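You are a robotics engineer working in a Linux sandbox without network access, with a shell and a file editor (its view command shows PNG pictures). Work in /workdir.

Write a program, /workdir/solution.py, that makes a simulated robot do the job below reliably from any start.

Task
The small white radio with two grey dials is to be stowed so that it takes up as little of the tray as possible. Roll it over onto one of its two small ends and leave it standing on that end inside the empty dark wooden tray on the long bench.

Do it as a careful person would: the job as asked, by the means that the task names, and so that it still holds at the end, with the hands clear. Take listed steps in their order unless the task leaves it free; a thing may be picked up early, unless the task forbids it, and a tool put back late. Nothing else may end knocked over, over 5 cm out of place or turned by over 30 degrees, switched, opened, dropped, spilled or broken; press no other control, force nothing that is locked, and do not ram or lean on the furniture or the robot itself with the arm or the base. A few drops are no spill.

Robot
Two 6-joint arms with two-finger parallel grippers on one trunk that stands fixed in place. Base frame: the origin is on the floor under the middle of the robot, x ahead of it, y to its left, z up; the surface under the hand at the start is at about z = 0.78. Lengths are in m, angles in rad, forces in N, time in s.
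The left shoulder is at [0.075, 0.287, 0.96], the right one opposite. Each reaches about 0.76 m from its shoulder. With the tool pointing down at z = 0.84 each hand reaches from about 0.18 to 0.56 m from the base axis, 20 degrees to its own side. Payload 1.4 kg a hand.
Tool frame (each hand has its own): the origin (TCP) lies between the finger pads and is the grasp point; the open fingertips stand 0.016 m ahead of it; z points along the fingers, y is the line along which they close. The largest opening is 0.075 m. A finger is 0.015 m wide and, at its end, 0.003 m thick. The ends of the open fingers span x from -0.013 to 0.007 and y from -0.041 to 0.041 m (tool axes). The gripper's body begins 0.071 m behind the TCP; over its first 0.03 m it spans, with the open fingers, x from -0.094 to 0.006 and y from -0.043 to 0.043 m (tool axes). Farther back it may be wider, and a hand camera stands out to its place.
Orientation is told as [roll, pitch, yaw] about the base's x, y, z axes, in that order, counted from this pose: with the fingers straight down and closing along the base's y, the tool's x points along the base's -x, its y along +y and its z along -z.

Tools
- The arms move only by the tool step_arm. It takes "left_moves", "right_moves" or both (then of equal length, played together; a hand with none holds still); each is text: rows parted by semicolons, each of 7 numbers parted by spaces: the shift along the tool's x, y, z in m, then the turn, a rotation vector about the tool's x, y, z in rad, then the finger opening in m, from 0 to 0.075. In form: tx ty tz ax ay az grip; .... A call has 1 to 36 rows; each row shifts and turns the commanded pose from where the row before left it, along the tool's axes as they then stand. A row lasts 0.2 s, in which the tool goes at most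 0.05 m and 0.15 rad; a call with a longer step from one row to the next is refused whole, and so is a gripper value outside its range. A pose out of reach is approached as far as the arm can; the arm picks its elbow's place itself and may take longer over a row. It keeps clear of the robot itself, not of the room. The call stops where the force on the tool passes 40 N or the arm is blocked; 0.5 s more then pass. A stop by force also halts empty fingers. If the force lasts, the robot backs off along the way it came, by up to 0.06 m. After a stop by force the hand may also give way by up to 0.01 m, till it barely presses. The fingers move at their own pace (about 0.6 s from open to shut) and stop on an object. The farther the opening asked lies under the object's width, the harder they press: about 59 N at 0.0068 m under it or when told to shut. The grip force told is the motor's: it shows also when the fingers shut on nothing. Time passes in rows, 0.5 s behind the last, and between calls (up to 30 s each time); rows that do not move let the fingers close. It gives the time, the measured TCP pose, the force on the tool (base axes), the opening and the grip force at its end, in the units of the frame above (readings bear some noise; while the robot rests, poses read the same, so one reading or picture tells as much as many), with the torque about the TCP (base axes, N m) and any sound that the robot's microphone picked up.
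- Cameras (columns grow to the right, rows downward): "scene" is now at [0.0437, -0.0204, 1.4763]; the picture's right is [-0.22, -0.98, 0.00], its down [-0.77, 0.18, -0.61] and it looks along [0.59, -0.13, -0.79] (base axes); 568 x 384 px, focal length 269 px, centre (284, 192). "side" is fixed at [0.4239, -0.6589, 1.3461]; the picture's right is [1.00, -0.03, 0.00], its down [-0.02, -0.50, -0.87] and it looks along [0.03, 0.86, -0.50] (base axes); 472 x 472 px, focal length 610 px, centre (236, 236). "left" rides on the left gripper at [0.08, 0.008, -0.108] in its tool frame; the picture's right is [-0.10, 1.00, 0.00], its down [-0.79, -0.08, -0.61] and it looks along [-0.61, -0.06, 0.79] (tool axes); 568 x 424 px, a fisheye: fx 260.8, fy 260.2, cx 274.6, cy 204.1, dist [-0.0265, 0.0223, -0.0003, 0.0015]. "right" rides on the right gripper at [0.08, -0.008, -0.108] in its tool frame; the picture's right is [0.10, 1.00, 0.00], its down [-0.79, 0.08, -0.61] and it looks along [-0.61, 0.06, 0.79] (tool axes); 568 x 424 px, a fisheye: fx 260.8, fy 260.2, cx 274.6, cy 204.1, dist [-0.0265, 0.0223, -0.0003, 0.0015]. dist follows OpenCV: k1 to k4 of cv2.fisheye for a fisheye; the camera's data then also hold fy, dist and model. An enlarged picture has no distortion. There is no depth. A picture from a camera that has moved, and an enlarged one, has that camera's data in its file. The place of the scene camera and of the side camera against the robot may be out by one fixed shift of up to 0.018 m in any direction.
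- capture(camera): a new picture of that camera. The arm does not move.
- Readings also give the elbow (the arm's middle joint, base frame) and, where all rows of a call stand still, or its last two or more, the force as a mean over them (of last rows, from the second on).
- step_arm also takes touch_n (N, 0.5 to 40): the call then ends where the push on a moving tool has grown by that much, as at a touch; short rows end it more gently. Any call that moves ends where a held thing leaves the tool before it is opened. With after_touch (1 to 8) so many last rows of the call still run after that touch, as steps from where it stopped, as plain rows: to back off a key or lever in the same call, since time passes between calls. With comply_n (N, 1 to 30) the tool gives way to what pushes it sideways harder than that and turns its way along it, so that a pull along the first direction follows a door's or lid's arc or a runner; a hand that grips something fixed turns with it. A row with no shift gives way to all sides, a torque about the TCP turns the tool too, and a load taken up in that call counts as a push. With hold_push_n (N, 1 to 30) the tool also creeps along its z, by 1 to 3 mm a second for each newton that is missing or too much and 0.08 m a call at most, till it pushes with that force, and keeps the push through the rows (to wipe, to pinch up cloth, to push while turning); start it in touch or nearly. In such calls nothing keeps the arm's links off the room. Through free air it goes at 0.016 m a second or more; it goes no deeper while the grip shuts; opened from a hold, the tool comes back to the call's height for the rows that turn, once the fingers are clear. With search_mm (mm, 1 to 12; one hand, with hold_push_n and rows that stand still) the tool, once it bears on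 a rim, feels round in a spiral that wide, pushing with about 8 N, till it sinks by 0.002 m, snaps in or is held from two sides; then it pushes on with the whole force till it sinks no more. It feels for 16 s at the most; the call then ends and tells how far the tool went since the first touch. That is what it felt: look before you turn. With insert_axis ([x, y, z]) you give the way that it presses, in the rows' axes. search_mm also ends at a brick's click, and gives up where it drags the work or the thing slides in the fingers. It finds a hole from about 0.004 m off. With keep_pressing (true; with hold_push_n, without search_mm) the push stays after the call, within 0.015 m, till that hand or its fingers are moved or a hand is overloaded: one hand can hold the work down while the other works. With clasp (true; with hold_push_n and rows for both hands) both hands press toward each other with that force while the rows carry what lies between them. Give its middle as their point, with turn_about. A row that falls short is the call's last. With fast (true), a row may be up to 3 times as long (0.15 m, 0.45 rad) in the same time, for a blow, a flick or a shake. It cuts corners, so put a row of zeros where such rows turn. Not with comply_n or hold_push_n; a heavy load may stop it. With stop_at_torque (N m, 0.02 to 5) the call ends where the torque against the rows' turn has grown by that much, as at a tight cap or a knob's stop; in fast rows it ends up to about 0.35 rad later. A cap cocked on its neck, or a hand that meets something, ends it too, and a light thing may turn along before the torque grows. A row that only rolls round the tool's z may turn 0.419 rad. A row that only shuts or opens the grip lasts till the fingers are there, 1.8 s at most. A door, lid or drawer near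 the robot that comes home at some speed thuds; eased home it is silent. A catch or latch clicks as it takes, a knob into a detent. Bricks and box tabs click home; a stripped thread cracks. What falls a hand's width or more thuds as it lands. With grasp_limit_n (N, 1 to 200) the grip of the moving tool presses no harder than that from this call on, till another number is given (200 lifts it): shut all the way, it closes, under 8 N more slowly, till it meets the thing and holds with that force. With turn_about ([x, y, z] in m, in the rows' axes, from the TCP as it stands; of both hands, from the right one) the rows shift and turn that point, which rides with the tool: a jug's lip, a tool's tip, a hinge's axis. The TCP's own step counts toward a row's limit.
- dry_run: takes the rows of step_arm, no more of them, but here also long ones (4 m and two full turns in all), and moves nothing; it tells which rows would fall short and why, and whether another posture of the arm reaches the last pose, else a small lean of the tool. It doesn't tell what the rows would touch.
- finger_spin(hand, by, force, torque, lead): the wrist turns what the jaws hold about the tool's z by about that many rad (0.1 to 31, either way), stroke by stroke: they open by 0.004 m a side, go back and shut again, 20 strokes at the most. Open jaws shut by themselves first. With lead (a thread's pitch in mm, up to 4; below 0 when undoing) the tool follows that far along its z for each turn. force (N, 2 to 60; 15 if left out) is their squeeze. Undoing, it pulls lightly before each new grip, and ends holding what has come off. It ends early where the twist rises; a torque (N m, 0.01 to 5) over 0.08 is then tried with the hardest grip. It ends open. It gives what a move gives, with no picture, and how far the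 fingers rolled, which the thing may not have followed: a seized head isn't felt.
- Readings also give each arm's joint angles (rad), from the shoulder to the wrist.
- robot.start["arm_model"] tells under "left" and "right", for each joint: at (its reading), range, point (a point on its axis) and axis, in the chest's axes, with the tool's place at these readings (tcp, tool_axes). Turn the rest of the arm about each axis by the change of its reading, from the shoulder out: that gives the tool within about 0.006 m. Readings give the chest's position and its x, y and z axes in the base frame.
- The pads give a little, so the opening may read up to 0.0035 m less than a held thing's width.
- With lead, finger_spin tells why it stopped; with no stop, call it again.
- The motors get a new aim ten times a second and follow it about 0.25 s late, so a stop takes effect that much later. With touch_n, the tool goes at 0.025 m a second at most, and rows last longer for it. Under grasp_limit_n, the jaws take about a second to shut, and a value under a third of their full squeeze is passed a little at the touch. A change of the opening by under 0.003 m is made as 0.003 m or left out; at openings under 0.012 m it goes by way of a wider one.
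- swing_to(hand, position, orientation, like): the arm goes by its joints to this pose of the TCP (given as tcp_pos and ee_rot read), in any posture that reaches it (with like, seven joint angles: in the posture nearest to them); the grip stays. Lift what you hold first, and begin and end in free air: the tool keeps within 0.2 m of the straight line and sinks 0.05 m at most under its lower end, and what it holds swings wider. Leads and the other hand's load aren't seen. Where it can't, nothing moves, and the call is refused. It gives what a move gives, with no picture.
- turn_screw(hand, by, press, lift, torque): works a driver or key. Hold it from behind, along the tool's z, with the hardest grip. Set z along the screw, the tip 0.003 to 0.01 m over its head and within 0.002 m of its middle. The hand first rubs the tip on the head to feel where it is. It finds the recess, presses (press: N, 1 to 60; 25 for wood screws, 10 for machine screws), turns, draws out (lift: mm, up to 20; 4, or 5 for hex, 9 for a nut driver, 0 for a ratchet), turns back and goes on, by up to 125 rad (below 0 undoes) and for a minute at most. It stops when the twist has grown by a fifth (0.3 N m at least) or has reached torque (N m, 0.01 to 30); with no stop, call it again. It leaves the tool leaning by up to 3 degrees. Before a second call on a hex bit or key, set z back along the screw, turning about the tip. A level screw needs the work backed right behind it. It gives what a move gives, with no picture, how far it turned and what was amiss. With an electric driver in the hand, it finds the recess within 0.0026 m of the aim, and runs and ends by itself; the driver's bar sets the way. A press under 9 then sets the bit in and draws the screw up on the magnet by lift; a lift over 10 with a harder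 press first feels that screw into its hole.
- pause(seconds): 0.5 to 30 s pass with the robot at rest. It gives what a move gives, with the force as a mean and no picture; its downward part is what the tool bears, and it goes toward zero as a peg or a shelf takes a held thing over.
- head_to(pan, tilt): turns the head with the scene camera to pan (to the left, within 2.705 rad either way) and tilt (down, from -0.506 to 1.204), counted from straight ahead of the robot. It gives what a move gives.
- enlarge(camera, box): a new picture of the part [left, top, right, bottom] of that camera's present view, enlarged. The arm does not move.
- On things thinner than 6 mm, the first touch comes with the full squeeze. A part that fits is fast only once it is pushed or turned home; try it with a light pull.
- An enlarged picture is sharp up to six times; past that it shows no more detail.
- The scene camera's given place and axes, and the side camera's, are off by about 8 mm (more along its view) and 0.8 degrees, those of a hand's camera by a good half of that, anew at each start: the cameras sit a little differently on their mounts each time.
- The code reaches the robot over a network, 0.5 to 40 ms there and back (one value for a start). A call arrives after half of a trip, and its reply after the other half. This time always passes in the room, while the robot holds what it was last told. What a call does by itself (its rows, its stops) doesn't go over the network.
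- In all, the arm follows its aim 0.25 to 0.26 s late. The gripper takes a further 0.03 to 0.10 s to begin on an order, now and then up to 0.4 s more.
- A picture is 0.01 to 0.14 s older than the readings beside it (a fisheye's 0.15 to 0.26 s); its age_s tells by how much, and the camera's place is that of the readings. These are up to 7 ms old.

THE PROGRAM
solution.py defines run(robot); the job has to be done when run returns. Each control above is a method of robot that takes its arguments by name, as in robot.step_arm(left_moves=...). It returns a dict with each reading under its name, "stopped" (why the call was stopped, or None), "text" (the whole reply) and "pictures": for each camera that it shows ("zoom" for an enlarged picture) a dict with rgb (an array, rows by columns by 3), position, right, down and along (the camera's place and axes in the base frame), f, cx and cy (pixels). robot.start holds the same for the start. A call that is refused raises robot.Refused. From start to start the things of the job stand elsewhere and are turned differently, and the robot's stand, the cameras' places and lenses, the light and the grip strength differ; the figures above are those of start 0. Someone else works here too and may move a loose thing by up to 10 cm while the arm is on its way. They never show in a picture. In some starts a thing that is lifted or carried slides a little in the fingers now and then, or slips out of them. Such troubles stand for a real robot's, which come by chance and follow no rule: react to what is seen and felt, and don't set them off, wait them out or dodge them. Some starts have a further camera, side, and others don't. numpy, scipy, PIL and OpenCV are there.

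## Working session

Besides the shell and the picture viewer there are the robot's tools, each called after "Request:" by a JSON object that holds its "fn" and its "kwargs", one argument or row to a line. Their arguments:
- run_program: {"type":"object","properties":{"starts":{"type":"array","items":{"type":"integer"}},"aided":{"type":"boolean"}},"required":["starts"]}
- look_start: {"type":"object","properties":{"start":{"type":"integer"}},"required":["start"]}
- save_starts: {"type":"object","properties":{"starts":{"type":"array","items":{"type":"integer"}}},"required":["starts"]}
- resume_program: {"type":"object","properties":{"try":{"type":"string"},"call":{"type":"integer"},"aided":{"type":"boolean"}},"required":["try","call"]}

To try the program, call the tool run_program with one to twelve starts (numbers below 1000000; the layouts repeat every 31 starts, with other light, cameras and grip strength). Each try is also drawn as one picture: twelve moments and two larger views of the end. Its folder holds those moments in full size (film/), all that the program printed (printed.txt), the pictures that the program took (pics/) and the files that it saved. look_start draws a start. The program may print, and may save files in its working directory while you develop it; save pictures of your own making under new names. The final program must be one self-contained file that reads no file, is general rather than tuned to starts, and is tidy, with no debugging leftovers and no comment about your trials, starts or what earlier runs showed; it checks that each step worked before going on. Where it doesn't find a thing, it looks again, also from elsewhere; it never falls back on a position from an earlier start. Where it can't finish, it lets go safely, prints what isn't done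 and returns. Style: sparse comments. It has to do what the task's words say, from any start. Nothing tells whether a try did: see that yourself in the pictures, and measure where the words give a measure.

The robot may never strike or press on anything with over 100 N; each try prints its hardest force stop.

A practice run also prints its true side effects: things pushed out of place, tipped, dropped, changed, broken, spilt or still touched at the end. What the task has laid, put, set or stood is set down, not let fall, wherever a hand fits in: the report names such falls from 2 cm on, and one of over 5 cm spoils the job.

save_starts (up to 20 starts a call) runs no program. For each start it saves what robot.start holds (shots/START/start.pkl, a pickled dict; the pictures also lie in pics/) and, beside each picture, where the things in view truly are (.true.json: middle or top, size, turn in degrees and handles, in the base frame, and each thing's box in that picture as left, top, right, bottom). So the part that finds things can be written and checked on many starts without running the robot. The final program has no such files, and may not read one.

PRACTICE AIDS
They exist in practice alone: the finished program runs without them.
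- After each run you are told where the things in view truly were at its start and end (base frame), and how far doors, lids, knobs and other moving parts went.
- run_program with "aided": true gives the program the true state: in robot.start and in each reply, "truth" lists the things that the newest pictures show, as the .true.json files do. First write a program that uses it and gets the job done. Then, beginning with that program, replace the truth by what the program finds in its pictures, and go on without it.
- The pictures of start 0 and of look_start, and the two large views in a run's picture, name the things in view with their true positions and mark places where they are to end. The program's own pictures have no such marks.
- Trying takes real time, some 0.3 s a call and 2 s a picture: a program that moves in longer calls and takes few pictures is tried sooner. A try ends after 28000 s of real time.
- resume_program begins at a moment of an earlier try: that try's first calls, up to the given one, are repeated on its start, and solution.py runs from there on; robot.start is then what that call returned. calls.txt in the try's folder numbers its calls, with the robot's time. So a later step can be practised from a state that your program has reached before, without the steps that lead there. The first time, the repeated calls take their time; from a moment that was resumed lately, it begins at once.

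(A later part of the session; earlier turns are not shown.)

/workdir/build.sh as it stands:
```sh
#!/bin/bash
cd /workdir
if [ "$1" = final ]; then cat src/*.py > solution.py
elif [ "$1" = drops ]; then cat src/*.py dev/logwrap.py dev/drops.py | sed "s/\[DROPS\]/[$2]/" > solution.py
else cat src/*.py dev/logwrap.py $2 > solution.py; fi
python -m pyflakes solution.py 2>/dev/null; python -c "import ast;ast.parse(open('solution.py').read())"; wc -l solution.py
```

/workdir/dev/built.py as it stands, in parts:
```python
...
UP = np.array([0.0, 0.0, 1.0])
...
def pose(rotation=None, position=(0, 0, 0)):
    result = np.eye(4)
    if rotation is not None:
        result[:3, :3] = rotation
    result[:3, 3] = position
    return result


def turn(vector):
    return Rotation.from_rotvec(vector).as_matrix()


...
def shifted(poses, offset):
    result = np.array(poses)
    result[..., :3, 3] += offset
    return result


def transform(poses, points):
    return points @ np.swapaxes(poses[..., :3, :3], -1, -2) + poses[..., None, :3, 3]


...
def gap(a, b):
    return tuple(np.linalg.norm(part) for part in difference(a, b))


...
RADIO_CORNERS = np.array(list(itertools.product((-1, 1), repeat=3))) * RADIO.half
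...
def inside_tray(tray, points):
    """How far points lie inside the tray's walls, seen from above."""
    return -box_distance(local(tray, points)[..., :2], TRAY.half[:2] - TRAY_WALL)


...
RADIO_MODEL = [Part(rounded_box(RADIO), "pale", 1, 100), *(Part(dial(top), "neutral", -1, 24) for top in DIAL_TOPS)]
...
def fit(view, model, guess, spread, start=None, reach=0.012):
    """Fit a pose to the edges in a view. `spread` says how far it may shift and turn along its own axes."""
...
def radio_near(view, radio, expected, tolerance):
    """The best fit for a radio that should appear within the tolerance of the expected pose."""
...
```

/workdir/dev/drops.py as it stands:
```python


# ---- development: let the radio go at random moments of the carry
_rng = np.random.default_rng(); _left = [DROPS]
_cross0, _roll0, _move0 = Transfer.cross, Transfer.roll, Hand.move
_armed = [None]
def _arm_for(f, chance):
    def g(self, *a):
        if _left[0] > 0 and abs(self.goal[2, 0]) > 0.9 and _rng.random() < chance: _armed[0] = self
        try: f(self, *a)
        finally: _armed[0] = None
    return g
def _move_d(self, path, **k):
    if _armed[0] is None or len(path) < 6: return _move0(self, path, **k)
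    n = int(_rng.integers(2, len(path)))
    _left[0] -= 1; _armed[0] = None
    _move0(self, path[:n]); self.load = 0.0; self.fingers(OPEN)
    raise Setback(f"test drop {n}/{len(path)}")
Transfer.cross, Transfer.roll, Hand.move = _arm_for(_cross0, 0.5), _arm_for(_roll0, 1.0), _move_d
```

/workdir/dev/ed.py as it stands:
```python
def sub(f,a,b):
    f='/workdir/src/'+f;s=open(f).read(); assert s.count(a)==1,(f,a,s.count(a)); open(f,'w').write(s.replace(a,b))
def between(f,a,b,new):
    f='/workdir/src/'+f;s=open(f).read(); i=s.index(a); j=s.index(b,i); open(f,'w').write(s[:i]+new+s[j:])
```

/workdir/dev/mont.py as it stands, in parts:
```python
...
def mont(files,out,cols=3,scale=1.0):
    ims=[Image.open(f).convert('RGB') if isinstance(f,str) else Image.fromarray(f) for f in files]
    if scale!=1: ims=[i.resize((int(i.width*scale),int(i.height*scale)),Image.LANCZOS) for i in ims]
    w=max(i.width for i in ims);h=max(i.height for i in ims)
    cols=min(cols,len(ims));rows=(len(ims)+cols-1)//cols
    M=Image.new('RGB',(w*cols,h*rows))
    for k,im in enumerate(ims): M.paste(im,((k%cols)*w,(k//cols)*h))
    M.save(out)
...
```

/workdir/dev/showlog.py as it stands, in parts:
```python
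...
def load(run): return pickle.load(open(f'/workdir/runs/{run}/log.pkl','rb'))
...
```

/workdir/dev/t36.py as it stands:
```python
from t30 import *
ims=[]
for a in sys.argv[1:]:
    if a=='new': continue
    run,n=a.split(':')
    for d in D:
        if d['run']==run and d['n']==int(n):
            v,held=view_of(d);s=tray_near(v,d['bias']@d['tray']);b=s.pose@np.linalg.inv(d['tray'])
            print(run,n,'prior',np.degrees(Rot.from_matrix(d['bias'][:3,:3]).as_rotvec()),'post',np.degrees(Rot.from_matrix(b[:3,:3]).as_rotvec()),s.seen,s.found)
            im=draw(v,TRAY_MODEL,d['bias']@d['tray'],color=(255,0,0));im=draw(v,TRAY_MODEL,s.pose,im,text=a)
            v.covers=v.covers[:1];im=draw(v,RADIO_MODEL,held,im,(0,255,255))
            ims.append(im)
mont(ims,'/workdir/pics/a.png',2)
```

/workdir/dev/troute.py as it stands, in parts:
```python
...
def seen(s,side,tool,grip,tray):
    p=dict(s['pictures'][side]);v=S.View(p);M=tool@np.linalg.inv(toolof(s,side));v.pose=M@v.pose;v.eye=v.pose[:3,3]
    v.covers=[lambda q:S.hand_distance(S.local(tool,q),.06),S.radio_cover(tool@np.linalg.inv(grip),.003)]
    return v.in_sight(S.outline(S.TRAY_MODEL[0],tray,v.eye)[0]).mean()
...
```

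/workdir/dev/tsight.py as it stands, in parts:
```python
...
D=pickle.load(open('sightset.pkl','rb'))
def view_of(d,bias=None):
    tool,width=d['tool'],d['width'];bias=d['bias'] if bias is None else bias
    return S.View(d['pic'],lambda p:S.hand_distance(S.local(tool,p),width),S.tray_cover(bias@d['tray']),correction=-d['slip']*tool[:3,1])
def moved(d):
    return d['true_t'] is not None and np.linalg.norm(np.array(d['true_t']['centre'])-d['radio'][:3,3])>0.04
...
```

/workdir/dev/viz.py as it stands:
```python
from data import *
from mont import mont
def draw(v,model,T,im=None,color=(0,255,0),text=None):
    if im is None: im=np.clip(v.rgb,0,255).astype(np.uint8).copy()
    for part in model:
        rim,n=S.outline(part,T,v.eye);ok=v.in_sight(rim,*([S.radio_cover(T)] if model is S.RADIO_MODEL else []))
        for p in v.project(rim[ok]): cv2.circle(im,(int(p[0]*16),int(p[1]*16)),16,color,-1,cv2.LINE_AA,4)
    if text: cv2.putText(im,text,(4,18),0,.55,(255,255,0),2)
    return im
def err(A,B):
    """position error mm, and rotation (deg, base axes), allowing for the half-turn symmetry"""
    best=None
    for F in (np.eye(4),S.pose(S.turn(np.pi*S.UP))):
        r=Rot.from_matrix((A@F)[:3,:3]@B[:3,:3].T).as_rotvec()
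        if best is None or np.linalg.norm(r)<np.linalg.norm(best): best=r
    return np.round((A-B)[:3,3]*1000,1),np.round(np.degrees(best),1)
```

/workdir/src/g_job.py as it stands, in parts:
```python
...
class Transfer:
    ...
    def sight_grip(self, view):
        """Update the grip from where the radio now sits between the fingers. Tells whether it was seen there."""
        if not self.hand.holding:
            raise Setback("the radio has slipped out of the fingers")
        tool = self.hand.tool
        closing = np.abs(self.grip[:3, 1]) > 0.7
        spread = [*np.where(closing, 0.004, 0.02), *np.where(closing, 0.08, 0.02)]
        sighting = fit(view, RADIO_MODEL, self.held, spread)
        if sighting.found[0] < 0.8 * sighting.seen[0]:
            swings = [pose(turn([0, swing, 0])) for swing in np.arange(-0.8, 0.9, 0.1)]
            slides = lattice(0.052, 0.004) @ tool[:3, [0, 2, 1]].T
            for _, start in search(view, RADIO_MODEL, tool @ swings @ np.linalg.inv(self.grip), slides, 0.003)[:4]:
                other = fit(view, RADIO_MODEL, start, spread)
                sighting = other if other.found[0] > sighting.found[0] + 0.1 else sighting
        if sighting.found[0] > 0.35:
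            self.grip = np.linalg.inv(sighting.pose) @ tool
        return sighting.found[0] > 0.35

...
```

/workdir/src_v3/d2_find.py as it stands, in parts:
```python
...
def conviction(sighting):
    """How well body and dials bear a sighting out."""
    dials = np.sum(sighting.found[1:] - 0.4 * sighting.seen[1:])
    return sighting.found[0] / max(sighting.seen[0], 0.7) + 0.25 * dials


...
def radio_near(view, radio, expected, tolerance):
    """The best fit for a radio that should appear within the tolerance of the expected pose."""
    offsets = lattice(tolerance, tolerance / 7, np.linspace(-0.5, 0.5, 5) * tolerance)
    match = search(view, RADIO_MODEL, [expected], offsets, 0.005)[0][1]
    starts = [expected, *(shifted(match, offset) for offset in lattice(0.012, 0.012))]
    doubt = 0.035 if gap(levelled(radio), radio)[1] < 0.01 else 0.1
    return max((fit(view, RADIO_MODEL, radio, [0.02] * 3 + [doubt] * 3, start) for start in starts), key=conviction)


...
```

```bash
cd /workdir/dev; python - <<'E'
from ed import *
sub('g_job.py','''        spread = [*np.where(closing, 0.004, 0.02), *np.where(closing, 0.08, 0.02)]
        sighting = fit(view, RADIO_MODEL, self.held, spread)
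''','''        steady, slid = ([*np.where(closing, 0.004, 0.02), *np.where(closing, swing, 0.02)] for swing in (0.03, 0.08))
        sighting = fit(view, RADIO_MODEL, self.held, steady)
''')
sub('g_job.py','other = fit(view, RADIO_MODEL, start, spread)','other = fit(view, RADIO_MODEL, start, slid)')
sub('d2_find.py','''    return max((fit(view, RADIO_MODEL, radio, [0.02] * 3 + [doubt] * 3, start) for start in starts), key=conviction)
''','''    fits = [fit(view, RADIO_MODEL, radio, [0.02] * 3 + [doubt] * 3, start) for start in starts]
    return max(fits, key=lambda sighting: conviction(sighting) - 0.1 * gap(expected, sighting.pose)[0] / tolerance)
''')
E
cat tsight.py; cat t23.py; cat t22.py
```

```text
from viz import *
import time
D=pickle.load(open('sightset.pkl','rb'))
def view_of(d,bias=None):
    tool,width=d['tool'],d['width'];bias=d['bias'] if bias is None else bias
    return S.View(d['pic'],lambda p:S.hand_distance(S.local(tool,p),width),S.tray_cover(bias@d['tray']),correction=-d['slip']*tool[:3,1])
def moved(d):
    return d['true_t'] is not None and np.linalg.norm(np.array(d['true_t']['centre'])-d['radio'][:3,3])>0.04
def doubt(radio): return 0.035 if S.gap(S.levelled(radio),radio)[1]<0.01 else 0.1
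if __name__=='__main__':
    ref=[]
    for d in D:
        v=view_of(d);radio=d['radio'];exp=d['bias']@radio
        fits=[S.fit(v,S.RADIO_MODEL,radio,[0.02]*3+[doubt(radio)]*3,S.shifted(exp,o)) for o in S.lattice(0.014,0.014,(0,))]
        b=max(fits,key=S.conviction);ref.append(tuple(b))
        print(d['run'],d['n'],'moved' if moved(d) else '',b.seen.round(2),b.found.round(2),round(S.conviction(b),2),(b.pose-exp)[:3,3].round(3))
    pickle.dump(ref,open('sightref.pkl','wb'))
from tsight import *
from S import *
ref=pickle.load(open('sightref.pkl','rb'))
def search2(view, model, poses, offsets, band):
    part = model[0]._replace(samples=48)
    found = []
    for thing in poses:
        rim, normals = outline(part, thing, view.eye)
        pi=view.project(rim - band * normals + offsets[:, None]);po=view.project(rim + band * normals + offsets[:, None])
        inner = view.sample(view.maps[part.material],pi)
        outer = view.sample(view.maps[part.material],po)
        contrast=ramp(part.brightness*(view.sample(view.maps['light'],pi)-view.sample(view.maps['light'],po)),0.1,0.35)
        core = view.likeness(part.material, (rim[::3] + rim.mean(0)) / 2 + offsets[:, None])
        scores = (inner * (1 - 0.7 * outer*(1-contrast))).mean(-1) * (0.7 + 0.3 * core.mean(-1))
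        found.append((scores.max(), shifted(thing, offsets[np.argmax(scores)])))
    return sorted(found, key=lambda match: -match[0])
def A(v,radio,exp,tol,srch=search):
    offsets = lattice(tol, tol / 7, np.linspace(-0.5, 0.5, 5) * tol)
    return fit(v,RADIO_MODEL,radio,[0.02]*3+[doubt(radio)]*3,srch(v,RADIO_MODEL,[exp],offsets,0.005)[0][1])
def B(*a): return A(*a,srch=search2)
def C(v,radio,exp,tol):
    return max([B(v,radio,exp,tol),fit(v,RADIO_MODEL,radio,[0.02]*3+[doubt(radio)]*3,exp)],key=conviction)
def E(v,radio,exp,tol):
    starts=shifted(np.array([exp]*9),lattice(tol*2/3,tol*2/3))
    offsets=lattice(tol/3,tol/6,np.linspace(-0.5,0.5,5)*tol)
    st=[exp]+[s for _,s in search2(v,RADIO_MODEL,starts,offsets,0.005)[:3]]
    return max([fit(v,RADIO_MODEL,radio,[0.02]*3+[doubt(radio)]*3,s) for s in st],key=conviction)
def F(v,radio,exp,tol):
    return max([fit(v,RADIO_MODEL,radio,[0.02]*3+[doubt(radio)]*3,shifted(exp,o)) for o in lattice(tol*2/3,tol/3)],key=conviction)
def G(v,radio,exp,tol):
    offsets = lattice(tol, tol / 7, np.linspace(-0.5, 0.5, 5) * tol)
    starts=[search(v,RADIO_MODEL,[exp],offsets,0.005)[0][1]]
    starts+=[shifted(starts[0],o) for o in lattice(0.012,0.012)]+[exp]
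    return max([fit(v,RADIO_MODEL,radio,[0.02]*3+[doubt(radio)]*3,s) for s in starts],key=conviction)
rng=np.random.default_rng(int(sys.argv[1]));res={f.__name__:[] for f in(F,G)};T={k:0 for k in res}
for d,r in zip(D,ref):
    if moved(d): continue
    first=np.allclose(d['bias'],np.eye(4));tol=0.045 if first else 0.015
    off=rng.uniform(-1,1,3)*([0.027,0.027,0.015] if first else [0.006]*3)
    exp=shifted(d['bias']@d['radio'],r[0][:3,3]-(d['bias']@d['radio'])[:3,3]+off)
    radio=shifted(d['radio'],off*first)
    v=view_of(d)
    row=[]
    for f in(F,G):
        t=time.time();s=f(v,radio,exp,tol);T[f.__name__]+=time.time()-t
        e=np.linalg.norm((s.pose-r[0])[:3,3]);res[f.__name__].append((e,s.found[0]/max(s.seen[0],.01)));row.append((round(e*1000,1),round(s.found[0]/max(s.seen[0],.01),2)))
    if max(x[0] for x in row)>5: print(d['run'],d['n'],first,row)
for k,v in res.items():
    v=np.array(v);print(k,(v[:,0]>0.005).sum(),(v[:,0]>0.01).sum(),v[:,1].min().round(2),round(T[k]/len(v),2))
from tsight import *
from S import *
ref=pickle.load(open('sightref.pkl','rb'))
def search2(view, model, poses, offsets, band):
    part = model[0]._replace(samples=48)
    found = []
    for thing in poses:
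        rim, normals = outline(part, thing, view.eye)
        pi=view.project(rim - band * normals + offsets[:, None]);po=view.project(rim + band * normals + offsets[:, None])
        inner = view.sample(view.maps[part.material],pi)
        outer = view.sample(view.maps[part.material],po)
        contrast=ramp(part.brightness*(view.sample(view.maps['light'],pi)-view.sample(view.maps['light'],po)),0.1,0.35)
        core = view.likeness(part.material, (rim[::3] + rim.mean(0)) / 2 + offsets[:, None])
        scores = (inner * (1 - 0.7 * outer*(1-contrast))).mean(-1) * (0.7 + 0.3 * core.mean(-1))
        found.append((scores.max(), shifted(thing, offsets[np.argmax(scores)])))
    return sorted(found, key=lambda match: -match[0])
def A(v,radio,exp,tol,srch=search):
    offsets = lattice(tol, tol / 7, np.linspace(-0.5, 0.5, 5) * tol)
    return fit(v,RADIO_MODEL,radio,[0.02]*3+[doubt(radio)]*3,srch(v,RADIO_MODEL,[exp],offsets,0.005)[0][1])
def B(*a): return A(*a,srch=search2)
def C(v,radio,exp,tol):
    return max([B(v,radio,exp,tol),fit(v,RADIO_MODEL,radio,[0.02]*3+[doubt(radio)]*3,exp)],key=conviction)
def E(v,radio,exp,tol):
    starts=shifted(np.array([exp]*9),lattice(tol*2/3,tol*2/3))
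    offsets=lattice(tol/3,tol/6,np.linspace(-0.5,0.5,5)*tol)
    st=[exp]+[s for _,s in search2(v,RADIO_MODEL,starts,offsets,0.005)[:3]]
    return max([fit(v,RADIO_MODEL,radio,[0.02]*3+[doubt(radio)]*3,s) for s in st],key=conviction)
rng=np.random.default_rng(int(sys.argv[1]));res={f.__name__:[] for f in(A,B,C,E)};T={k:0 for k in res}
for d,r in zip(D,ref):
    if moved(d): continue
    first=np.allclose(d['bias'],np.eye(4));tol=0.045 if first else 0.015
    off=rng.uniform(-1,1,3)*([0.027,0.027,0.015] if first else [0.006]*3)
    exp=shifted(d['bias']@d['radio'],r[0][:3,3]-(d['bias']@d['radio'])[:3,3]+off)
    radio=shifted(d['radio'],off*first)
    v=view_of(d)
    row=[]
    for f in(A,B,C,E):
        t=time.time();s=f(v,radio,exp,tol);T[f.__name__]+=time.time()-t
        e=np.linalg.norm((s.pose-r[0])[:3,3]);res[f.__name__].append((e,s.found[0]/max(s.seen[0],.01)));row.append((round(e*1000,1),round(s.found[0]/max(s.seen[0],.01),2)))
    if max(x[0] for x in row)>5: print(d['run'],d['n'],first,row)
for k,v in res.items():
    v=np.array(v);print(k,(v[:,0]>0.005).sum(),(v[:,0]>0.01).sum(),v[:,1].min().round(2),round(T[k]/len(v),2))
```

```bash
cd /workdir/dev; cat > t40.py <<'E'
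from tsight import *
from S import *
from multiprocessing import Pool
ref=pickle.load(open('sightref.pkl','rb'))
def case(i):
    d,r=D[i],ref[i];rng=np.random.default_rng(i)
    first=np.allclose(d['bias'],np.eye(4));tol=0.045 if first else 0.015
    v=view_of(d);exp=d['bias']@d['radio'];radio=d['radio']
    def judge(radio,exp):
        s=radio_near(v,radio,exp,tol);return s,not(s.found[0]<.37*s.seen[0] or gap(exp,s.pose)[0]>tol)
    if moved(d): s,ok=judge(radio,exp);return 'moved',ok,0,d['run'],d['n'],first
    off=rng.uniform(-1,1,3)*([0.024,0.024,0.012] if first else [0.006]*3)
    s,ok=judge(shifted(radio,off*first),shifted(exp,r[0][:3,3]-exp[:3,3]+off))
    out=['still',ok,np.linalg.norm((s.pose-r[0])[:3,3]),d['run'],d['n'],first]
    if not first:
        a=rng.uniform(0,6.28);off=np.array([np.cos(a),np.sin(a),0])*rng.uniform(.03,.07)
        s,ok=judge(shifted(radio,off),shifted(exp,r[0][:3,3]-exp[:3,3]+off));out+=[ok,off]
    return out
with Pool(2) as P: R=P.map(case,range(len(D)))
print(len(R))
for r in R:
    if r[0]=='moved' and r[1] or r[0]=='still' and (not r[1] or r[2]>.006 or len(r)>6 and r[6]): print(r)
E
python t40.py
```

```text
182
['still', True, np.float64(1.2544598171595432e-08), '015_start9', 87, False, True, array([0.0091, 0.0671, 0.    ])]
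```

```bash
cd /workdir; cat > dev/faketray.py <<'E'


# ---- development: the first survey misplaces the tray, as if it were moved afterwards
_survey2, _first = survey, [True]
def survey(*a):
    room = _survey2(*a)
    if _first[0]:
        _first[0] = False; rng = np.random.default_rng()
        for _ in range(200):
            an = rng.uniform(0, 6.28); off = rng.uniform(0.05, 0.1) * np.array([np.cos(an), np.sin(an), 0])
            tray = shifted(room.tray, off) @ pose(turn(rng.uniform(-0.2, 0.2) * UP))
            if inside_tray(tray, transform(room.radio, RADIO_CORNERS)).max() < -0.04 and 0.31 < tray[0, 3] < 0.5: break
        room.tray = tray; print("fake offset", off.round(3))
    return room
E
./build.sh x dev/faketray.py
```

```text
1367 solution.py
```

Request:
{"fn": "run_program", "kwargs": {
  "starts": [1,6,10,14,18,22],
  "aided": true
}}

```text
start 1: the program ran to its end; ended at 71 s after 40 calls; force stops 0; side effects: none; picture: runs/028_start1/film.png
truly, at the start (base frame, m): battery radio middle [0.539, -0.068, 0.815], turned 54.0 degrees; wooden desk tray middle [0.436, 0.173, 0.807], turned -2.0 degrees; postal scale tare key middle [0.502, -0.495, 0.81], slid to -0.0 (shut 0.0, open 0.002); battery radio volume dial middle [0.522, -0.097, 0.858], turned to 0.0 degrees (shut 0.0, open 240.0); battery radio tuning dial middle [0.561, -0.043, 0.858], turned to 0.0 degrees (shut 0.0, open 270.0); postal scale middle [0.58, -0.44, 0.799], turned -90.0 degrees; visitor badge middle [0.51, -0.28, 0.78], turned -87.0 degrees
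truly, at the end (base frame, m): battery radio middle [0.406, 0.123, 0.859], turned 15.0 degrees; wooden desk tray middle [0.436, 0.173, 0.807], turned -2.0 degrees; postal scale tare key middle [0.502, -0.495, 0.81], slid to -0.0 (shut 0.0, open 0.002); battery radio volume dial middle [0.364, 0.134, 0.892], turned to 0.0 degrees (shut 0.0, open 240.0); taxi receipt middle [0.52, 0.38, 0.781], its own corners [[0.48, 0.412, 0.78], [0.475, 0.355, 0.78], [0.56, 0.348, 0.78], [0.565, 0.405, 0.78]], 100% lying open; battery radio tuning dial middle [0.364, 0.134, 0.826], turned to 0.0 degrees (shut 0.0, open 270.0); visitor badge middle [0.51, -0.28, 0.78], turned -87.0 degrees; postal scale middle [0.58, -0.44, 0.799], turned -90.0 degrees; top bench drawer near the plant middle [0.438, 0.33, 0.64], slid to 0.0 (shut 0.0, open 0.39)
truly, parts that move: postal scale tare key slides from 0 (shut) to 2 (open) mm: -0 at the start, -0 to -0 on the way, -0 at the end; battery radio volume dial turns from 0 (shut) to 240 (open) degrees: 0 at the start, 0 to 0 on the way, 0 at the end; battery radio tuning dial turns from 0 (shut) to 270 (open) degrees: 0 at the start, 0 to 0 on the way, 0 at the end; top bench drawer near the plant slides from 0 (shut) to 390 (open) mm: 0 at the start, 0 to 0 on the way, 0 at the end; label printer print key slides from 0 (shut) to 2 (open) mm: -0 at the start, -0 to -0 on the way, -0 at the end; two-hole punch lever turns from 0 (shut) to 50 (open) degrees: -0 at the start, -0 to -0 on the way, -0 at the end; middle bench drawer near the plant slides from 0 (shut) to 390 (open) mm: 0 at the start, 0 to 0 on the way, 0 at the end
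fake offset [-0.051  0.032  0.   ]
Done: the radio stands on its end inside the tray.

start 6: the program ran to its end; ended at 100 s after 54 calls; force stops 0; side effects: none; picture: runs/028_start6/film.png
truly, at the start (base frame, m): battery radio middle [0.523, -0.153, 0.815], turned 153.0 degrees; wooden desk tray middle [0.446, 0.078, 0.807], turned 96.0 degrees; battery radio tuning dial middle [0.495, -0.135, 0.858], turned to 0.0 degrees (shut 0.0, open 270.0); battery radio volume dial middle [0.554, -0.165, 0.858], turned to 0.0 degrees (shut 0.0, open 240.0); taxi receipt middle [0.57, 0.38, 0.781], its own corners [[0.53, 0.412, 0.78], [0.525, 0.356, 0.78], [0.61, 0.348, 0.78], [0.615, 0.405, 0.78]], 100% lying open; visitor badge middle [0.56, -0.28, 0.78], turned -87.0 degrees; top bench drawer near the plant middle [0.488, 0.33, 0.64], slid to 0.0 (shut 0.0, open 0.39)
truly, at the end (base frame, m): battery radio middle [0.467, 0.102, 0.859], turned -142.0 degrees; wooden desk tray middle [0.446, 0.078, 0.807], turned 96.0 degrees; postal scale tare key middle [0.552, -0.495, 0.81], slid to -0.0 (shut 0.0, open 0.002); taxi receipt middle [0.57, 0.38, 0.781], its own corners [[0.53, 0.412, 0.78], [0.525, 0.356, 0.78], [0.61, 0.348, 0.78], [0.615, 0.405, 0.78]], 100% lying open; visitor badge middle [0.56, -0.28, 0.78], turned -87.0 degrees; battery radio tuning dial middle [0.435, 0.073, 0.892], turned to 0.0 degrees (shut 0.0, open 270.0); postal scale middle [0.63, -0.44, 0.799], turned -90.0 degrees; battery radio volume dial middle [0.435, 0.073, 0.826], turned to 0.0 degrees (shut 0.0, open 240.0); top bench drawer near the plant middle [0.488, 0.33, 0.64], slid to 0.0 (shut 0.0, open 0.39)
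truly, parts that move: battery radio tuning dial turns from 0 (shut) to 270 (open) degrees: 0 at the start, 0 to 0 on the way, 0 at the end; battery radio volume dial turns from 0 (shut) to 240 (open) degrees: 0 at the start, 0 to 0 on the way, 0 at the end; top bench drawer near the plant slides from 0 (shut) to 390 (open) mm: 0 at the start, 0 to 0 on the way, 0 at the end; postal scale tare key slides from 0 (shut) to 2 (open) mm: -0 at the start, -0 to -0 on the way, -0 at the end
fake offset [-0.009  0.085  0.   ]
Setback: the radio is no longer where it was.
Done: the radio stands on its end inside the tray.

start 10: the program ran to its end; ended at 71 s after 40 calls; force stops 0; side effects: none; picture: runs/028_start10/film.png
truly, at the start (base frame, m): battery radio middle [0.547, -0.055, 0.815], turned 161.0 degrees; wooden desk tray middle [0.428, 0.194, 0.807], turned 91.0 degrees; battery radio tuning dial middle [0.517, -0.041, 0.858], turned to -0.0 degrees (shut 0.0, open 270.0); battery radio volume dial middle [0.579, -0.063, 0.858], turned to -0.0 degrees (shut 0.0, open 240.0); visitor badge middle [0.51, -0.28, 0.78], turned -87.0 degrees
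truly, at the end (base frame, m): battery radio middle [0.424, 0.171, 0.859], turned 117.0 degrees; wooden desk tray middle [0.428, 0.194, 0.807], turned 91.0 degrees; battery radio tuning dial middle [0.413, 0.213, 0.892], turned to 0.0 degrees (shut 0.0, open 270.0); battery radio volume dial middle [0.413, 0.213, 0.826], turned to 0.0 degrees (shut 0.0, open 240.0); postal scale tare key middle [0.502, -0.495, 0.81], slid to -0.0 (shut 0.0, open 0.002); taxi receipt middle [0.52, 0.38, 0.781], its own corners [[0.48, 0.412, 0.78], [0.475, 0.355, 0.78], [0.56, 0.348, 0.78], [0.565, 0.405, 0.78]], 100% lying open; visitor badge middle [0.51, -0.28, 0.78], turned -87.0 degrees; postal scale middle [0.58, -0.44, 0.799], turned -90.0 degrees; top bench drawer near the plant middle [0.438, 0.33, 0.64], slid to 0.0 (shut 0.0, open 0.39)
truly, parts that move: battery radio tuning dial turns from 0 (shut) to 270 (open) degrees: -0 at the start, -0 to -0 on the way, 0 at the end; battery radio volume dial turns from 0 (shut) to 240 (open) degrees: -0 at the start, -0 to -0 on the way, 0 at the end; top bench drawer near the plant slides from 0 (shut) to 390 (open) mm: 0 at the start, 0 to 0 on the way, 0 at the end; postal scale tare key slides from 0 (shut) to 2 (open) mm: -0 at the start, -0 to -0 on the way, -0 at the end; two-hole punch lever turns from 0 (shut) to 50 (open) degrees: -0 at the start, -0 to -0 on the way, -0 at the end; heavy stapler lever turns from 0 (shut) to 50 (open) degrees: -0 at the start, -0 to -0 on the way, -0 at the end; middle bench drawer near the plant slides from 0 (shut) to 390 (open) mm: 0 at the start, 0 to 0 on the way, 0 at the end
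fake offset [0.075 0.027 0.   ]
Done: the radio stands on its end inside the tray.

start 14: the program ran to its end; ended at 72 s after 41 calls; force stops 0; side effects: none; picture: runs/028_start14/film.png
truly, at the start (base frame, m): battery radio middle [0.537, -0.196, 0.815], turned -150.0 degrees; wooden desk tray middle [0.379, 0.111, 0.807], turned 176.0 degrees; battery radio tuning dial middle [0.507, -0.21, 0.858], turned to -0.0 degrees (shut 0.0, open 270.0); battery radio volume dial middle [0.564, -0.177, 0.858], turned to -0.0 degrees (shut 0.0, open 240.0); visitor badge middle [0.51, -0.33, 0.78], turned -87.0 degrees; postal scale tare key middle [0.502, -0.545, 0.81], slid to -0.0 (shut 0.0, open 0.002); postal scale middle [0.58, -0.49, 0.799], turned -90.0 degrees; taxi receipt middle [0.52, 0.33, 0.781], its own corners [[0.48, 0.362, 0.78], [0.475, 0.305, 0.78], [0.56, 0.298, 0.78], [0.565, 0.355, 0.78]], 100% lying open
truly, at the end (base frame, m): battery radio middle [0.407, 0.134, 0.859], turned 147.0 degrees; wooden desk tray middle [0.379, 0.111, 0.807], turned 176.0 degrees; battery radio tuning dial middle [0.363, 0.139, 0.892], turned to 0.0 degrees (shut 0.0, open 270.0); postal scale tare key middle [0.502, -0.545, 0.81], slid to -0.0 (shut 0.0, open 0.002); visitor badge middle [0.51, -0.33, 0.78], turned -87.0 degrees; taxi receipt middle [0.52, 0.33, 0.781], its own corners [[0.48, 0.362, 0.78], [0.475, 0.305, 0.78], [0.56, 0.298, 0.78], [0.565, 0.355, 0.78]], 100% lying open; battery radio volume dial middle [0.363, 0.139, 0.826], turned to 0.0 degrees (shut 0.0, open 240.0); postal scale middle [0.58, -0.49, 0.799], turned -90.0 degrees; top bench drawer near the plant middle [0.438, 0.28, 0.64], slid to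 0.0 (shut 0.0, open 0.39)
truly, parts that move: battery radio tuning dial turns from 0 (shut) to 270 (open) degrees: -0 at the start, -0 to -0 on the way, 0 at the end; battery radio volume dial turns from 0 (shut) to 240 (open) degrees: -0 at the start, -0 to -0 on the way, 0 at the end; postal scale tare key slides from 0 (shut) to 2 (open) mm: -0 at the start, -0 to -0 on the way, -0 at the end; plant leaf turns from -40 (shut) to 40 (open) degrees: -0.1 at the start, -0.1 to -0.1 on the way, -0.1 at the end; top bench drawer near the plant slides from 0 (shut) to 390 (open) mm: 0 at the start, 0 to 0 on the way, 0 at the end; label printer print key slides from 0 (shut) to 2 (open) mm: -0 at the start, -0 to -0 on the way, -0 at the end; label printer lid turns from 0 (shut) to 95 (open) degrees: -0 at the start, -0 to -0 on the way, -0 at the end; heavy stapler lever turns from 0 (shut) to 50 (open) degrees: -0 at the start, -0 to -0 on the way, -0 at the end
fake offset [0.024 0.068 0.   ]
Done: the radio stands on its end inside the tray.

start 18: the program ran to its end; ended at 97 s after 49 calls; force stops 0; side effects: none; picture: runs/028_start18/film.png
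truly, at the start (base frame, m): battery radio middle [0.484, -0.126, 0.815], turned 90.0 degrees; wooden desk tray middle [0.37, 0.179, 0.807], turned -108.0 degrees; postal scale tare key middle [0.502, -0.495, 0.81], slid to -0.0 (shut 0.0, open 0.002); battery radio tuning dial middle [0.487, -0.093, 0.858], turned to 0.0 degrees (shut 0.0, open 270.0); battery radio volume dial middle [0.487, -0.159, 0.858], turned to 0.0 degrees (shut 0.0, open 240.0); postal scale middle [0.58, -0.44, 0.799], turned -90.0 degrees; visitor badge middle [0.51, -0.28, 0.78], turned -87.0 degrees
truly, at the end (base frame, m): battery radio middle [0.369, 0.177, 0.859], turned -136.0 degrees; wooden desk tray middle [0.37, 0.179, 0.807], turned -108.0 degrees; battery radio tuning dial middle [0.338, 0.147, 0.892], turned to 0.0 degrees (shut 0.0, open 270.0); postal scale tare key middle [0.502, -0.495, 0.81], slid to -0.0 (shut 0.0, open 0.002); battery radio volume dial middle [0.338, 0.147, 0.826], turned to 0.0 degrees (shut 0.0, open 240.0); taxi receipt middle [0.52, 0.38, 0.781], its own corners [[0.48, 0.412, 0.78], [0.475, 0.355, 0.78], [0.56, 0.348, 0.78], [0.565, 0.405, 0.78]], 100% lying open; visitor badge middle [0.51, -0.28, 0.78], turned -87.0 degrees; postal scale middle [0.58, -0.44, 0.799], turned -90.0 degrees; top bench drawer near the plant middle [0.438, 0.33, 0.64], slid to 0.0 (shut 0.0, open 0.39)
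truly, parts that move: postal scale tare key slides from 0 (shut) to 2 (open) mm: -0 at the start, -0 to -0 on the way, -0 at the end; battery radio tuning dial turns from 0 (shut) to 270 (open) degrees: 0 at the start, 0 to 0 on the way, 0 at the end; battery radio volume dial turns from 0 (shut) to 240 (open) degrees: 0 at the start, 0 to 0 on the way, 0 at the end; top bench drawer near the plant slides from 0 (shut) to 390 (open) mm: 0 at the start, 0 to 0 on the way, 0 at the end; two-hole punch lever turns from 0 (shut) to 50 (open) degrees: -0 at the start, -0 to -0 on the way, -0 at the end; label printer print key slides from 0 (shut) to 2 (open) mm: -0 at the start, -0 to -0 on the way, -0 at the end; label printer lid turns from 0 (shut) to 95 (open) degrees: -0 at the start, -0 to -0 on the way, -0 at the end; middle bench drawer near the plant slides from 0 (shut) to 390 (open) mm: 0 at the start, 0 to 0 on the way, 0 at the end
fake offset [-0.004  0.076  0.   ]
Setback: the radio is no longer where it was.
Done: the radio stands on its end inside the tray.

start 22: the program ran to its end; ended at 228 s after 147 calls; force stops 0; side effects: none; picture: runs/028_start22/film.png
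truly, at the start (base frame, m): battery radio middle [0.506, -0.188, 0.815], turned 176.0 degrees; wooden desk tray middle [0.352, 0.194, 0.807], turned -90.0 degrees; battery radio tuning dial middle [0.473, -0.183, 0.858], turned to 0.0 degrees (shut 0.0, open 270.0); battery radio volume dial middle [0.539, -0.187, 0.858], turned to 0.0 degrees (shut 0.0, open 240.0); visitor badge middle [0.46, -0.28, 0.78], turned -87.0 degrees; postal scale tare key middle [0.452, -0.495, 0.81], slid to -0.0 (shut 0.0, open 0.002); postal scale middle [0.53, -0.44, 0.799], turned -90.0 degrees; taxi receipt middle [0.47, 0.38, 0.781], its own corners [[0.43, 0.412, 0.78], [0.425, 0.355, 0.78], [0.51, 0.348, 0.78], [0.515, 0.405, 0.78]], 100% lying open
truly, at the end (base frame, m): battery radio middle [0.309, 0.169, 0.859], turned -90.0 degrees; wooden desk tray middle [0.352, 0.194, 0.807], turned -90.0 degrees; postal scale tare key middle [0.452, -0.495, 0.81], slid to -0.0 (shut 0.0, open 0.002); taxi receipt middle [0.47, 0.38, 0.781], its own corners [[0.43, 0.412, 0.78], [0.425, 0.355, 0.78], [0.51, 0.348, 0.78], [0.515, 0.405, 0.78]], 100% lying open; battery radio tuning dial middle [0.332, 0.132, 0.892], turned to 0.0 degrees (shut 0.0, open 270.0); visitor badge middle [0.46, -0.28, 0.78], turned -87.0 degrees; postal scale middle [0.53, -0.44, 0.799], turned -90.0 degrees; battery radio volume dial middle [0.332, 0.132, 0.826], turned to 0.0 degrees (shut 0.0, open 240.0); sharpener crank middle [0.63, -0.625, 0.841], turned to 0.0 degrees (shut 0.0, open 360.0)
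truly, parts that move: battery radio tuning dial turns from 0 (shut) to 270 (open) degrees: 0 at the start, 0 to 0 on the way, 0 at the end; battery radio volume dial turns from 0 (shut) to 240 (open) degrees: 0 at the start, 0 to 0 on the way, 0 at the end; postal scale tare key slides from 0 (shut) to 2 (open) mm: -0 at the start, -0 to -0 on the way, -0 at the end; sharpener crank turns from 0 (shut) to 360 (open) degrees: 0 at the start, 0 to 0 on the way, 0 at the end; label printer print key slides from 0 (shut) to 2 (open) mm: -0 at the start, -0 to -0 on the way, -0 at the end; label printer lid turns from 0 (shut) to 95 (open) degrees: -0 at the start, -0 to -0 on the way, -0 at the end; heavy stapler lever turns from 0 (shut) to 50 (open) degrees: -0 at the start, -0 to -0 on the way, -0 at the end; two-hole punch lever turns from 0 (shut) to 50 (open) degrees: -0 at the start, -0 to -0 on the way, -0 at the end
fake offset [ 0.074 -0.04   0.   ]
Setback: the radio is no longer where it was.
Setback: the radio would not come to stand upright in the tray.
Done: the radio stands on its end inside the tray.
```

```bash
cd /workdir/dev; python rep.py -f 028_start22 | cut -c1-150 | grep -v "sight_radio" | tail -n +10 | head -90; python acc.py 028_start22 | cut -c1-150
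```

```text
   15 survey radio [0.577, -0.21, 0.815] up [0. 0. 1.] tray [0.363, 0.188]
   15 plan right lean 35 off 0.02 ease 0.81 goal [0.388, 0.138, 0.859] cam up True
       18 true radio [0.566, -0.203, 0.815] tilt 0 foot 0.78 in tool [0.019, 0.007, 0.127] w 0.075
       20 true radio [0.566, -0.203, 0.815] tilt 0 foot 0.78 in tool [-0.007, -0.008, 0.116] w 0.075
       23 true radio [0.566, -0.203, 0.815] tilt 0 foot 0.78 in tool [-0.006, -0.011, 0.088] w 0.075
       25 true radio [0.566, -0.203, 0.815] tilt 0 foot 0.78 in tool [-0.009, -0.008, 0.033] w 0.075
     25 grasp t 48.8 off [0.002, 0.002]
       29 true radio [0.567, -0.201, 0.899] tilt 0 foot 0.864 in tool [-0.006, -0.004, 0.035] w 0.0599
       29 grip [-0.01, 0.0, 0.017] lean 37
     29 cross t 54.0 off [0.001, 0.007]
       33 true radio [0.4, 0.128, 0.901] tilt 0 foot 0.866 in tool [0.0, -0.016, 0.034] w 0.0599
       33 grip [-0.01, -0.0, 0.016] lean 37
   34 true radio [0.4, 0.128, 0.901] yaw -142.0 tilt 0 tray [0.352, 0.194]
       34 /sight_tray bias rot [0. 0. 0.] goal [0.388, 0.138, 0.859]
     34 roll t 60.6 off [0.004, 0.008]
       37 true radio [0.402, 0.123, 0.872] tilt 88 foot 0.795 in tool [-0.018, 0.013, 0.043] w 0.0599
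       37 grip [-0.009, 0.0, 0.017] lean 37
   38 true radio [0.402, 0.123, 0.872] yaw 45.0 tilt 88 tray [0.352, 0.194]
       38 /sight_tray bias rot [0. 0. 0.] goal [0.388, 0.138, 0.859]
     38 touch_down t 69.6 off [0.005, 0.012]
       45 true radio [0.403, 0.124, 0.86] tilt 89 foot 0.784 in tool [-0.017, 0.014, 0.042] w 0.0599
       45 grip [-0.009, 0.0, 0.017] lean 36
   46 true radio [0.403, 0.124, 0.86] yaw 58.0 tilt 89 tray [0.352, 0.194]
       46 /sight_tray bias rot [0. 0. 0.] goal [0.388, 0.138, 0.859]
     46 roll t 78.7 off [0.003, 0.029]
       49 true radio [0.42, 0.127, 0.862] tilt 87 foot 0.784 in tool [-0.019, 0.011, 0.04] w 0.0599
       49 grip [-0.01, 0.0, 0.017] lean 36
   50 true radio [0.42, 0.127, 0.862] yaw 40.0 tilt 87 tray [0.352, 0.194]
       50 /sight_tray bias rot [0. 0. 0.] goal [0.413, 0.138, 0.859]
     50 touch_down t 82.4 off [0.007, 0.018]
       58 true radio [0.425, 0.128, 0.86] tilt 90 foot 0.784 in tool [-0.019, 0.012, 0.04] w 0.0599
       58 grip [-0.01, 0.0, 0.016] lean 35
   59 true radio [0.425, 0.128, 0.86] yaw 62.0 tilt 90 tray [0.352, 0.194]
       59 /sight_tray bias rot [0. 0. 0.] goal [0.413, 0.138, 0.859]
     59 roll t 92.2 off [0.004, 0.034]
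       62 true radio [0.425, 0.127, 0.861] tilt 89 foot 0.784 in tool [-0.019, 0.012, 0.04] w 0.0599
       62 grip [-0.01, 0.001, 0.015] lean 35
   63 true radio [0.425, 0.127, 0.861] yaw 65.0 tilt 89 tray [0.352, 0.194]
       63 /sight_tray bias rot [0. 0. 0.] goal [0.413, 0.138, 0.859]
     63 touch_down t 96.0 off [0.007, 0.018]
       70 true radio [0.426, 0.127, 0.86] tilt 90 foot 0.784 in tool [-0.019, 0.012, 0.04] w 0.0599
       70 grip [-0.01, 0.0, 0.015] lean 34
   71 true radio [0.426, 0.127, 0.86] yaw 92.0 tilt 90 tray [0.352, 0.194]
       71 /sight_tray bias rot [0. 0. 0.] goal [0.413, 0.138, 0.859]
     71 roll t 105.0 off [0.003, 0.033]
       74 true radio [0.424, 0.124, 0.86] tilt 90 foot 0.784 in tool [-0.02, 0.012, 0.041] w 0.0599
       74 grip [-0.01, 0.0, 0.015] lean 34
   75 true radio [0.424, 0.124, 0.86] yaw 79.0 tilt 90 tray [0.352, 0.194]
       75 /sight_tray bias rot [0. 0. 0.] goal [0.413, 0.138, 0.859]
     75 touch_down t 108.8 off [0.007, 0.009]
       81 true radio [0.426, 0.127, 0.86] tilt 90 foot 0.784 in tool [-0.019, 0.012, 0.041] w 0.0599
       81 grip [-0.01, 0.0, 0.015] lean 34
   82 true radio [0.426, 0.127, 0.86] yaw 96.0 tilt 90 tray [0.352, 0.194]
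       82 /sight_tray bias rot [0. 0. 0.] goal [0.413, 0.138, 0.859]
     82 roll t 117.0 off [0.003, 0.035]
       85 true radio [0.424, 0.123, 0.861] tilt 90 foot 0.784 in tool [-0.019, 0.012, 0.04] w 0.0599
       85 grip [-0.01, 0.001, 0.015] lean 34
   86 true radio [0.424, 0.123, 0.861] yaw 77.0 tilt 90 tray [0.352, 0.194]
       86 /sight_tray bias rot [0. 0. 0.] goal [0.413, 0.138, 0.859]
     86 touch_down t 120.7 off [0.006, 0.009]
       92 true radio [0.426, 0.126, 0.86] tilt 91 foot 0.784 in tool [-0.02, 0.012, 0.04] w 0.0599
       92 grip [-0.01, 0.0, 0.015] lean 34
   93 true radio [0.426, 0.126, 0.86] yaw 101.0 tilt 91 tray [0.352, 0.194]
       93 /sight_tray bias rot [0. 0. 0.] goal [0.413, 0.138, 0.859]
   93 SETBACK the radio would not come to stand upright in the tray
     93 put_back t 129.1 off [0.003, 0.025]
     93 cross t 129.1 off [0.003, 0.025]
     96 roll t 137.4 off [0.002, 0.01]
       99 true radio [0.565, -0.202, 0.912] tilt 3 foot 0.873 in tool [-0.007, -0.003, 0.034] w 0.0599
       99 grip [-0.011, -0.0, 0.015] lean 34
     99 touch_down t 145.4 off [0.002, 0.009]
     105 withdraw t 154.4 off [0.003, 0.013]
   111 true radio [0.57, -0.203, 0.815] yaw 175.0 tilt 0 tray [0.352, 0.194]
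   112 survey radio [0.581, -0.21, 0.815] up [0. 0. 1.] tray [0.363, 0.188]
   112 plan right lean 50 off 0.02 ease 0.82 goal [0.313, 0.138, 0.859] cam up True
       115 true radio [0.57, -0.203, 0.815] tilt 0 foot 0.78 in tool [0.029, 0.008, 0.121] w 0.0749
       117 true radio [0.57, -0.203, 0.815] tilt 0 foot 0.78 in tool [-0.001, -0.007, 0.12] w 0.0749
       119 true radio [0.57, -0.203, 0.815] tilt 0 foot 0.78 in tool [-0.003, -0.006, 0.092] w 0.0749
       121 true radio [0.57, -0.203, 0.815] tilt 0 foot 0.78 in tool [-0.008, -0.002, 0.035] w 0.0749
     121 grasp t 182.5 off [0.001, 0.008]
       125 true radio [0.571, -0.203, 0.899] tilt 0 foot 0.864 in tool [-0.003, -0.003, 0.036] w 0.0604
       125 grip [-0.009, -0.001, 0.016] lean 47
     125 cross t 188.3 off [0.003, 0.005]
       129 true radio [0.351, 0.156, 0.901] tilt 0 foot 0.866 in tool [0.004, -0.016, 0.034] w 0.0604
       129 grip [-0.009, -0.001, 0.015] lean 47
       129 /sight_tray bias rot [ 3.1 -2.5  1.9] goal [0.338, 0.163, 0.859]
     129 roll t 195.3 off [0.005, 0.013]
       132 true radio [0.296, 0.171, 0.891] tilt 87 foot 0.814 in tool [-0.038, -0.002, 0.025] w 0.0604
       132 grip [-0.009, 0.001, 0.015] lean 47
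       132 /sight_tray bias rot [ 5.5 -3.3  1.6] goal [0.313, 0.163, 0.859]
028_start22 34 r foot 0.866 tilt 0 poserr [-24  16  20] lean est [44.1 36.6] true [-0. -0.] tray seen 0.53 found 0.30
028_start22 38 r foot 0.795 tilt 88 poserr [-24  21  22] lean est [-0.2 -0.9] true [2.1 1.7] tray seen 0.42 found 0.18
028_start22 46 r foot 0.784 tilt 89 poserr [-24  22  20] lean est [-0.8 -1.4] true [1.  1.9] tray seen 0.45 found 0.16
028_start22 50 r foot 0.784 tilt 87 poserr [-22  19  21] lean est [ 1.2 -0.5] true [2.8 2.6] tray seen 0.40 found 0.14
028_start22 59 r foot 0.784 tilt 90 poserr [-23  20  22] lean est [-0.1 -1.8] true [0.8 0.9] tray seen 0.40 found 0.15
028_start22 63 r foot 0.784 tilt 89 poserr [-24  20  21] lean est [ 0.4 -1.1] true [1.1 2.6] tray seen 0.40 found 0.15
028_start22 71 r foot 0.784 tilt 90 poserr [-24  20  21] lean est [-0.3 -1.8] true [-0.3  1.6] tray seen 0.40 found 0.15
028_start22 75 r foot 0.784 tilt 90 poserr [-24  20  22] lean est [ 0.3 -0.4] true [0.5 2.5] tray seen 0.39 found 0.15
028_start22 82 r foot 0.784 tilt 90 poserr [-25  20  22] lean est [-0.3 -1.9] true [-0.2  1.8] tray seen 0.39 found 0.14
028_start22 86 r foot 0.784 tilt 90 poserr [-24  20  21] lean est [ 0.5 -0.1] true [0.5 2.7] tray seen 0.40 found 0.15
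028_start22 93 r foot 0.784 tilt 91 poserr [-24  20  22] lean est [-0.6 -1.3] true [-0.2  1.8] tray seen 0.39 found 0.16
028_start22 129 r foot 0.866 tilt 0 poserr [ 1 -4 -2] lean est [-43.5 -37.3] true [-0. -0.] tray seen 0.55 found 0.30
028_start22 132 r foot 0.814 tilt 87 poserr [-1  1 -1] lean est [-0.2  1.3] true [-2.   2.2] tray seen 0.57 found 0.48
028_start22 140 r foot 0.784 tilt 88 poserr [ 0  4 -1] lean est [0.8 1.3] true [-1.8  1. ] tray seen 0.74 found 0.65
```

```bash
cd /workdir/dev; cat >> t36.py <<'E'
ims2=[]
for a in sys.argv[1:]:
    if a=='new': continue
    run,n=a.split(':')
    for d in D:
        if d['run']==run and d['n']==int(n): ims2.append((view_of(d)[0].maps['tray']*255).astype(np.uint8))
mont(ims+ims2,'/workdir/pics/a.png',len(ims))
E
python t36.py new 028_start22:33 028_start22:37 028_start22:129
```

```text
028_start22 33 prior [0. 0. 0.] post [ 6.4607 -2.9263  1.2903] [0.525] [0.3065]
028_start22 37 prior [0. 0. 0.] post [ 2.041  -0.7189  0.8969] [0.425] [0.1981]
028_start22 129 prior [0. 0. 0.] post [ 3.1092 -2.4859  1.8609] [0.5188] [0.4252]
```

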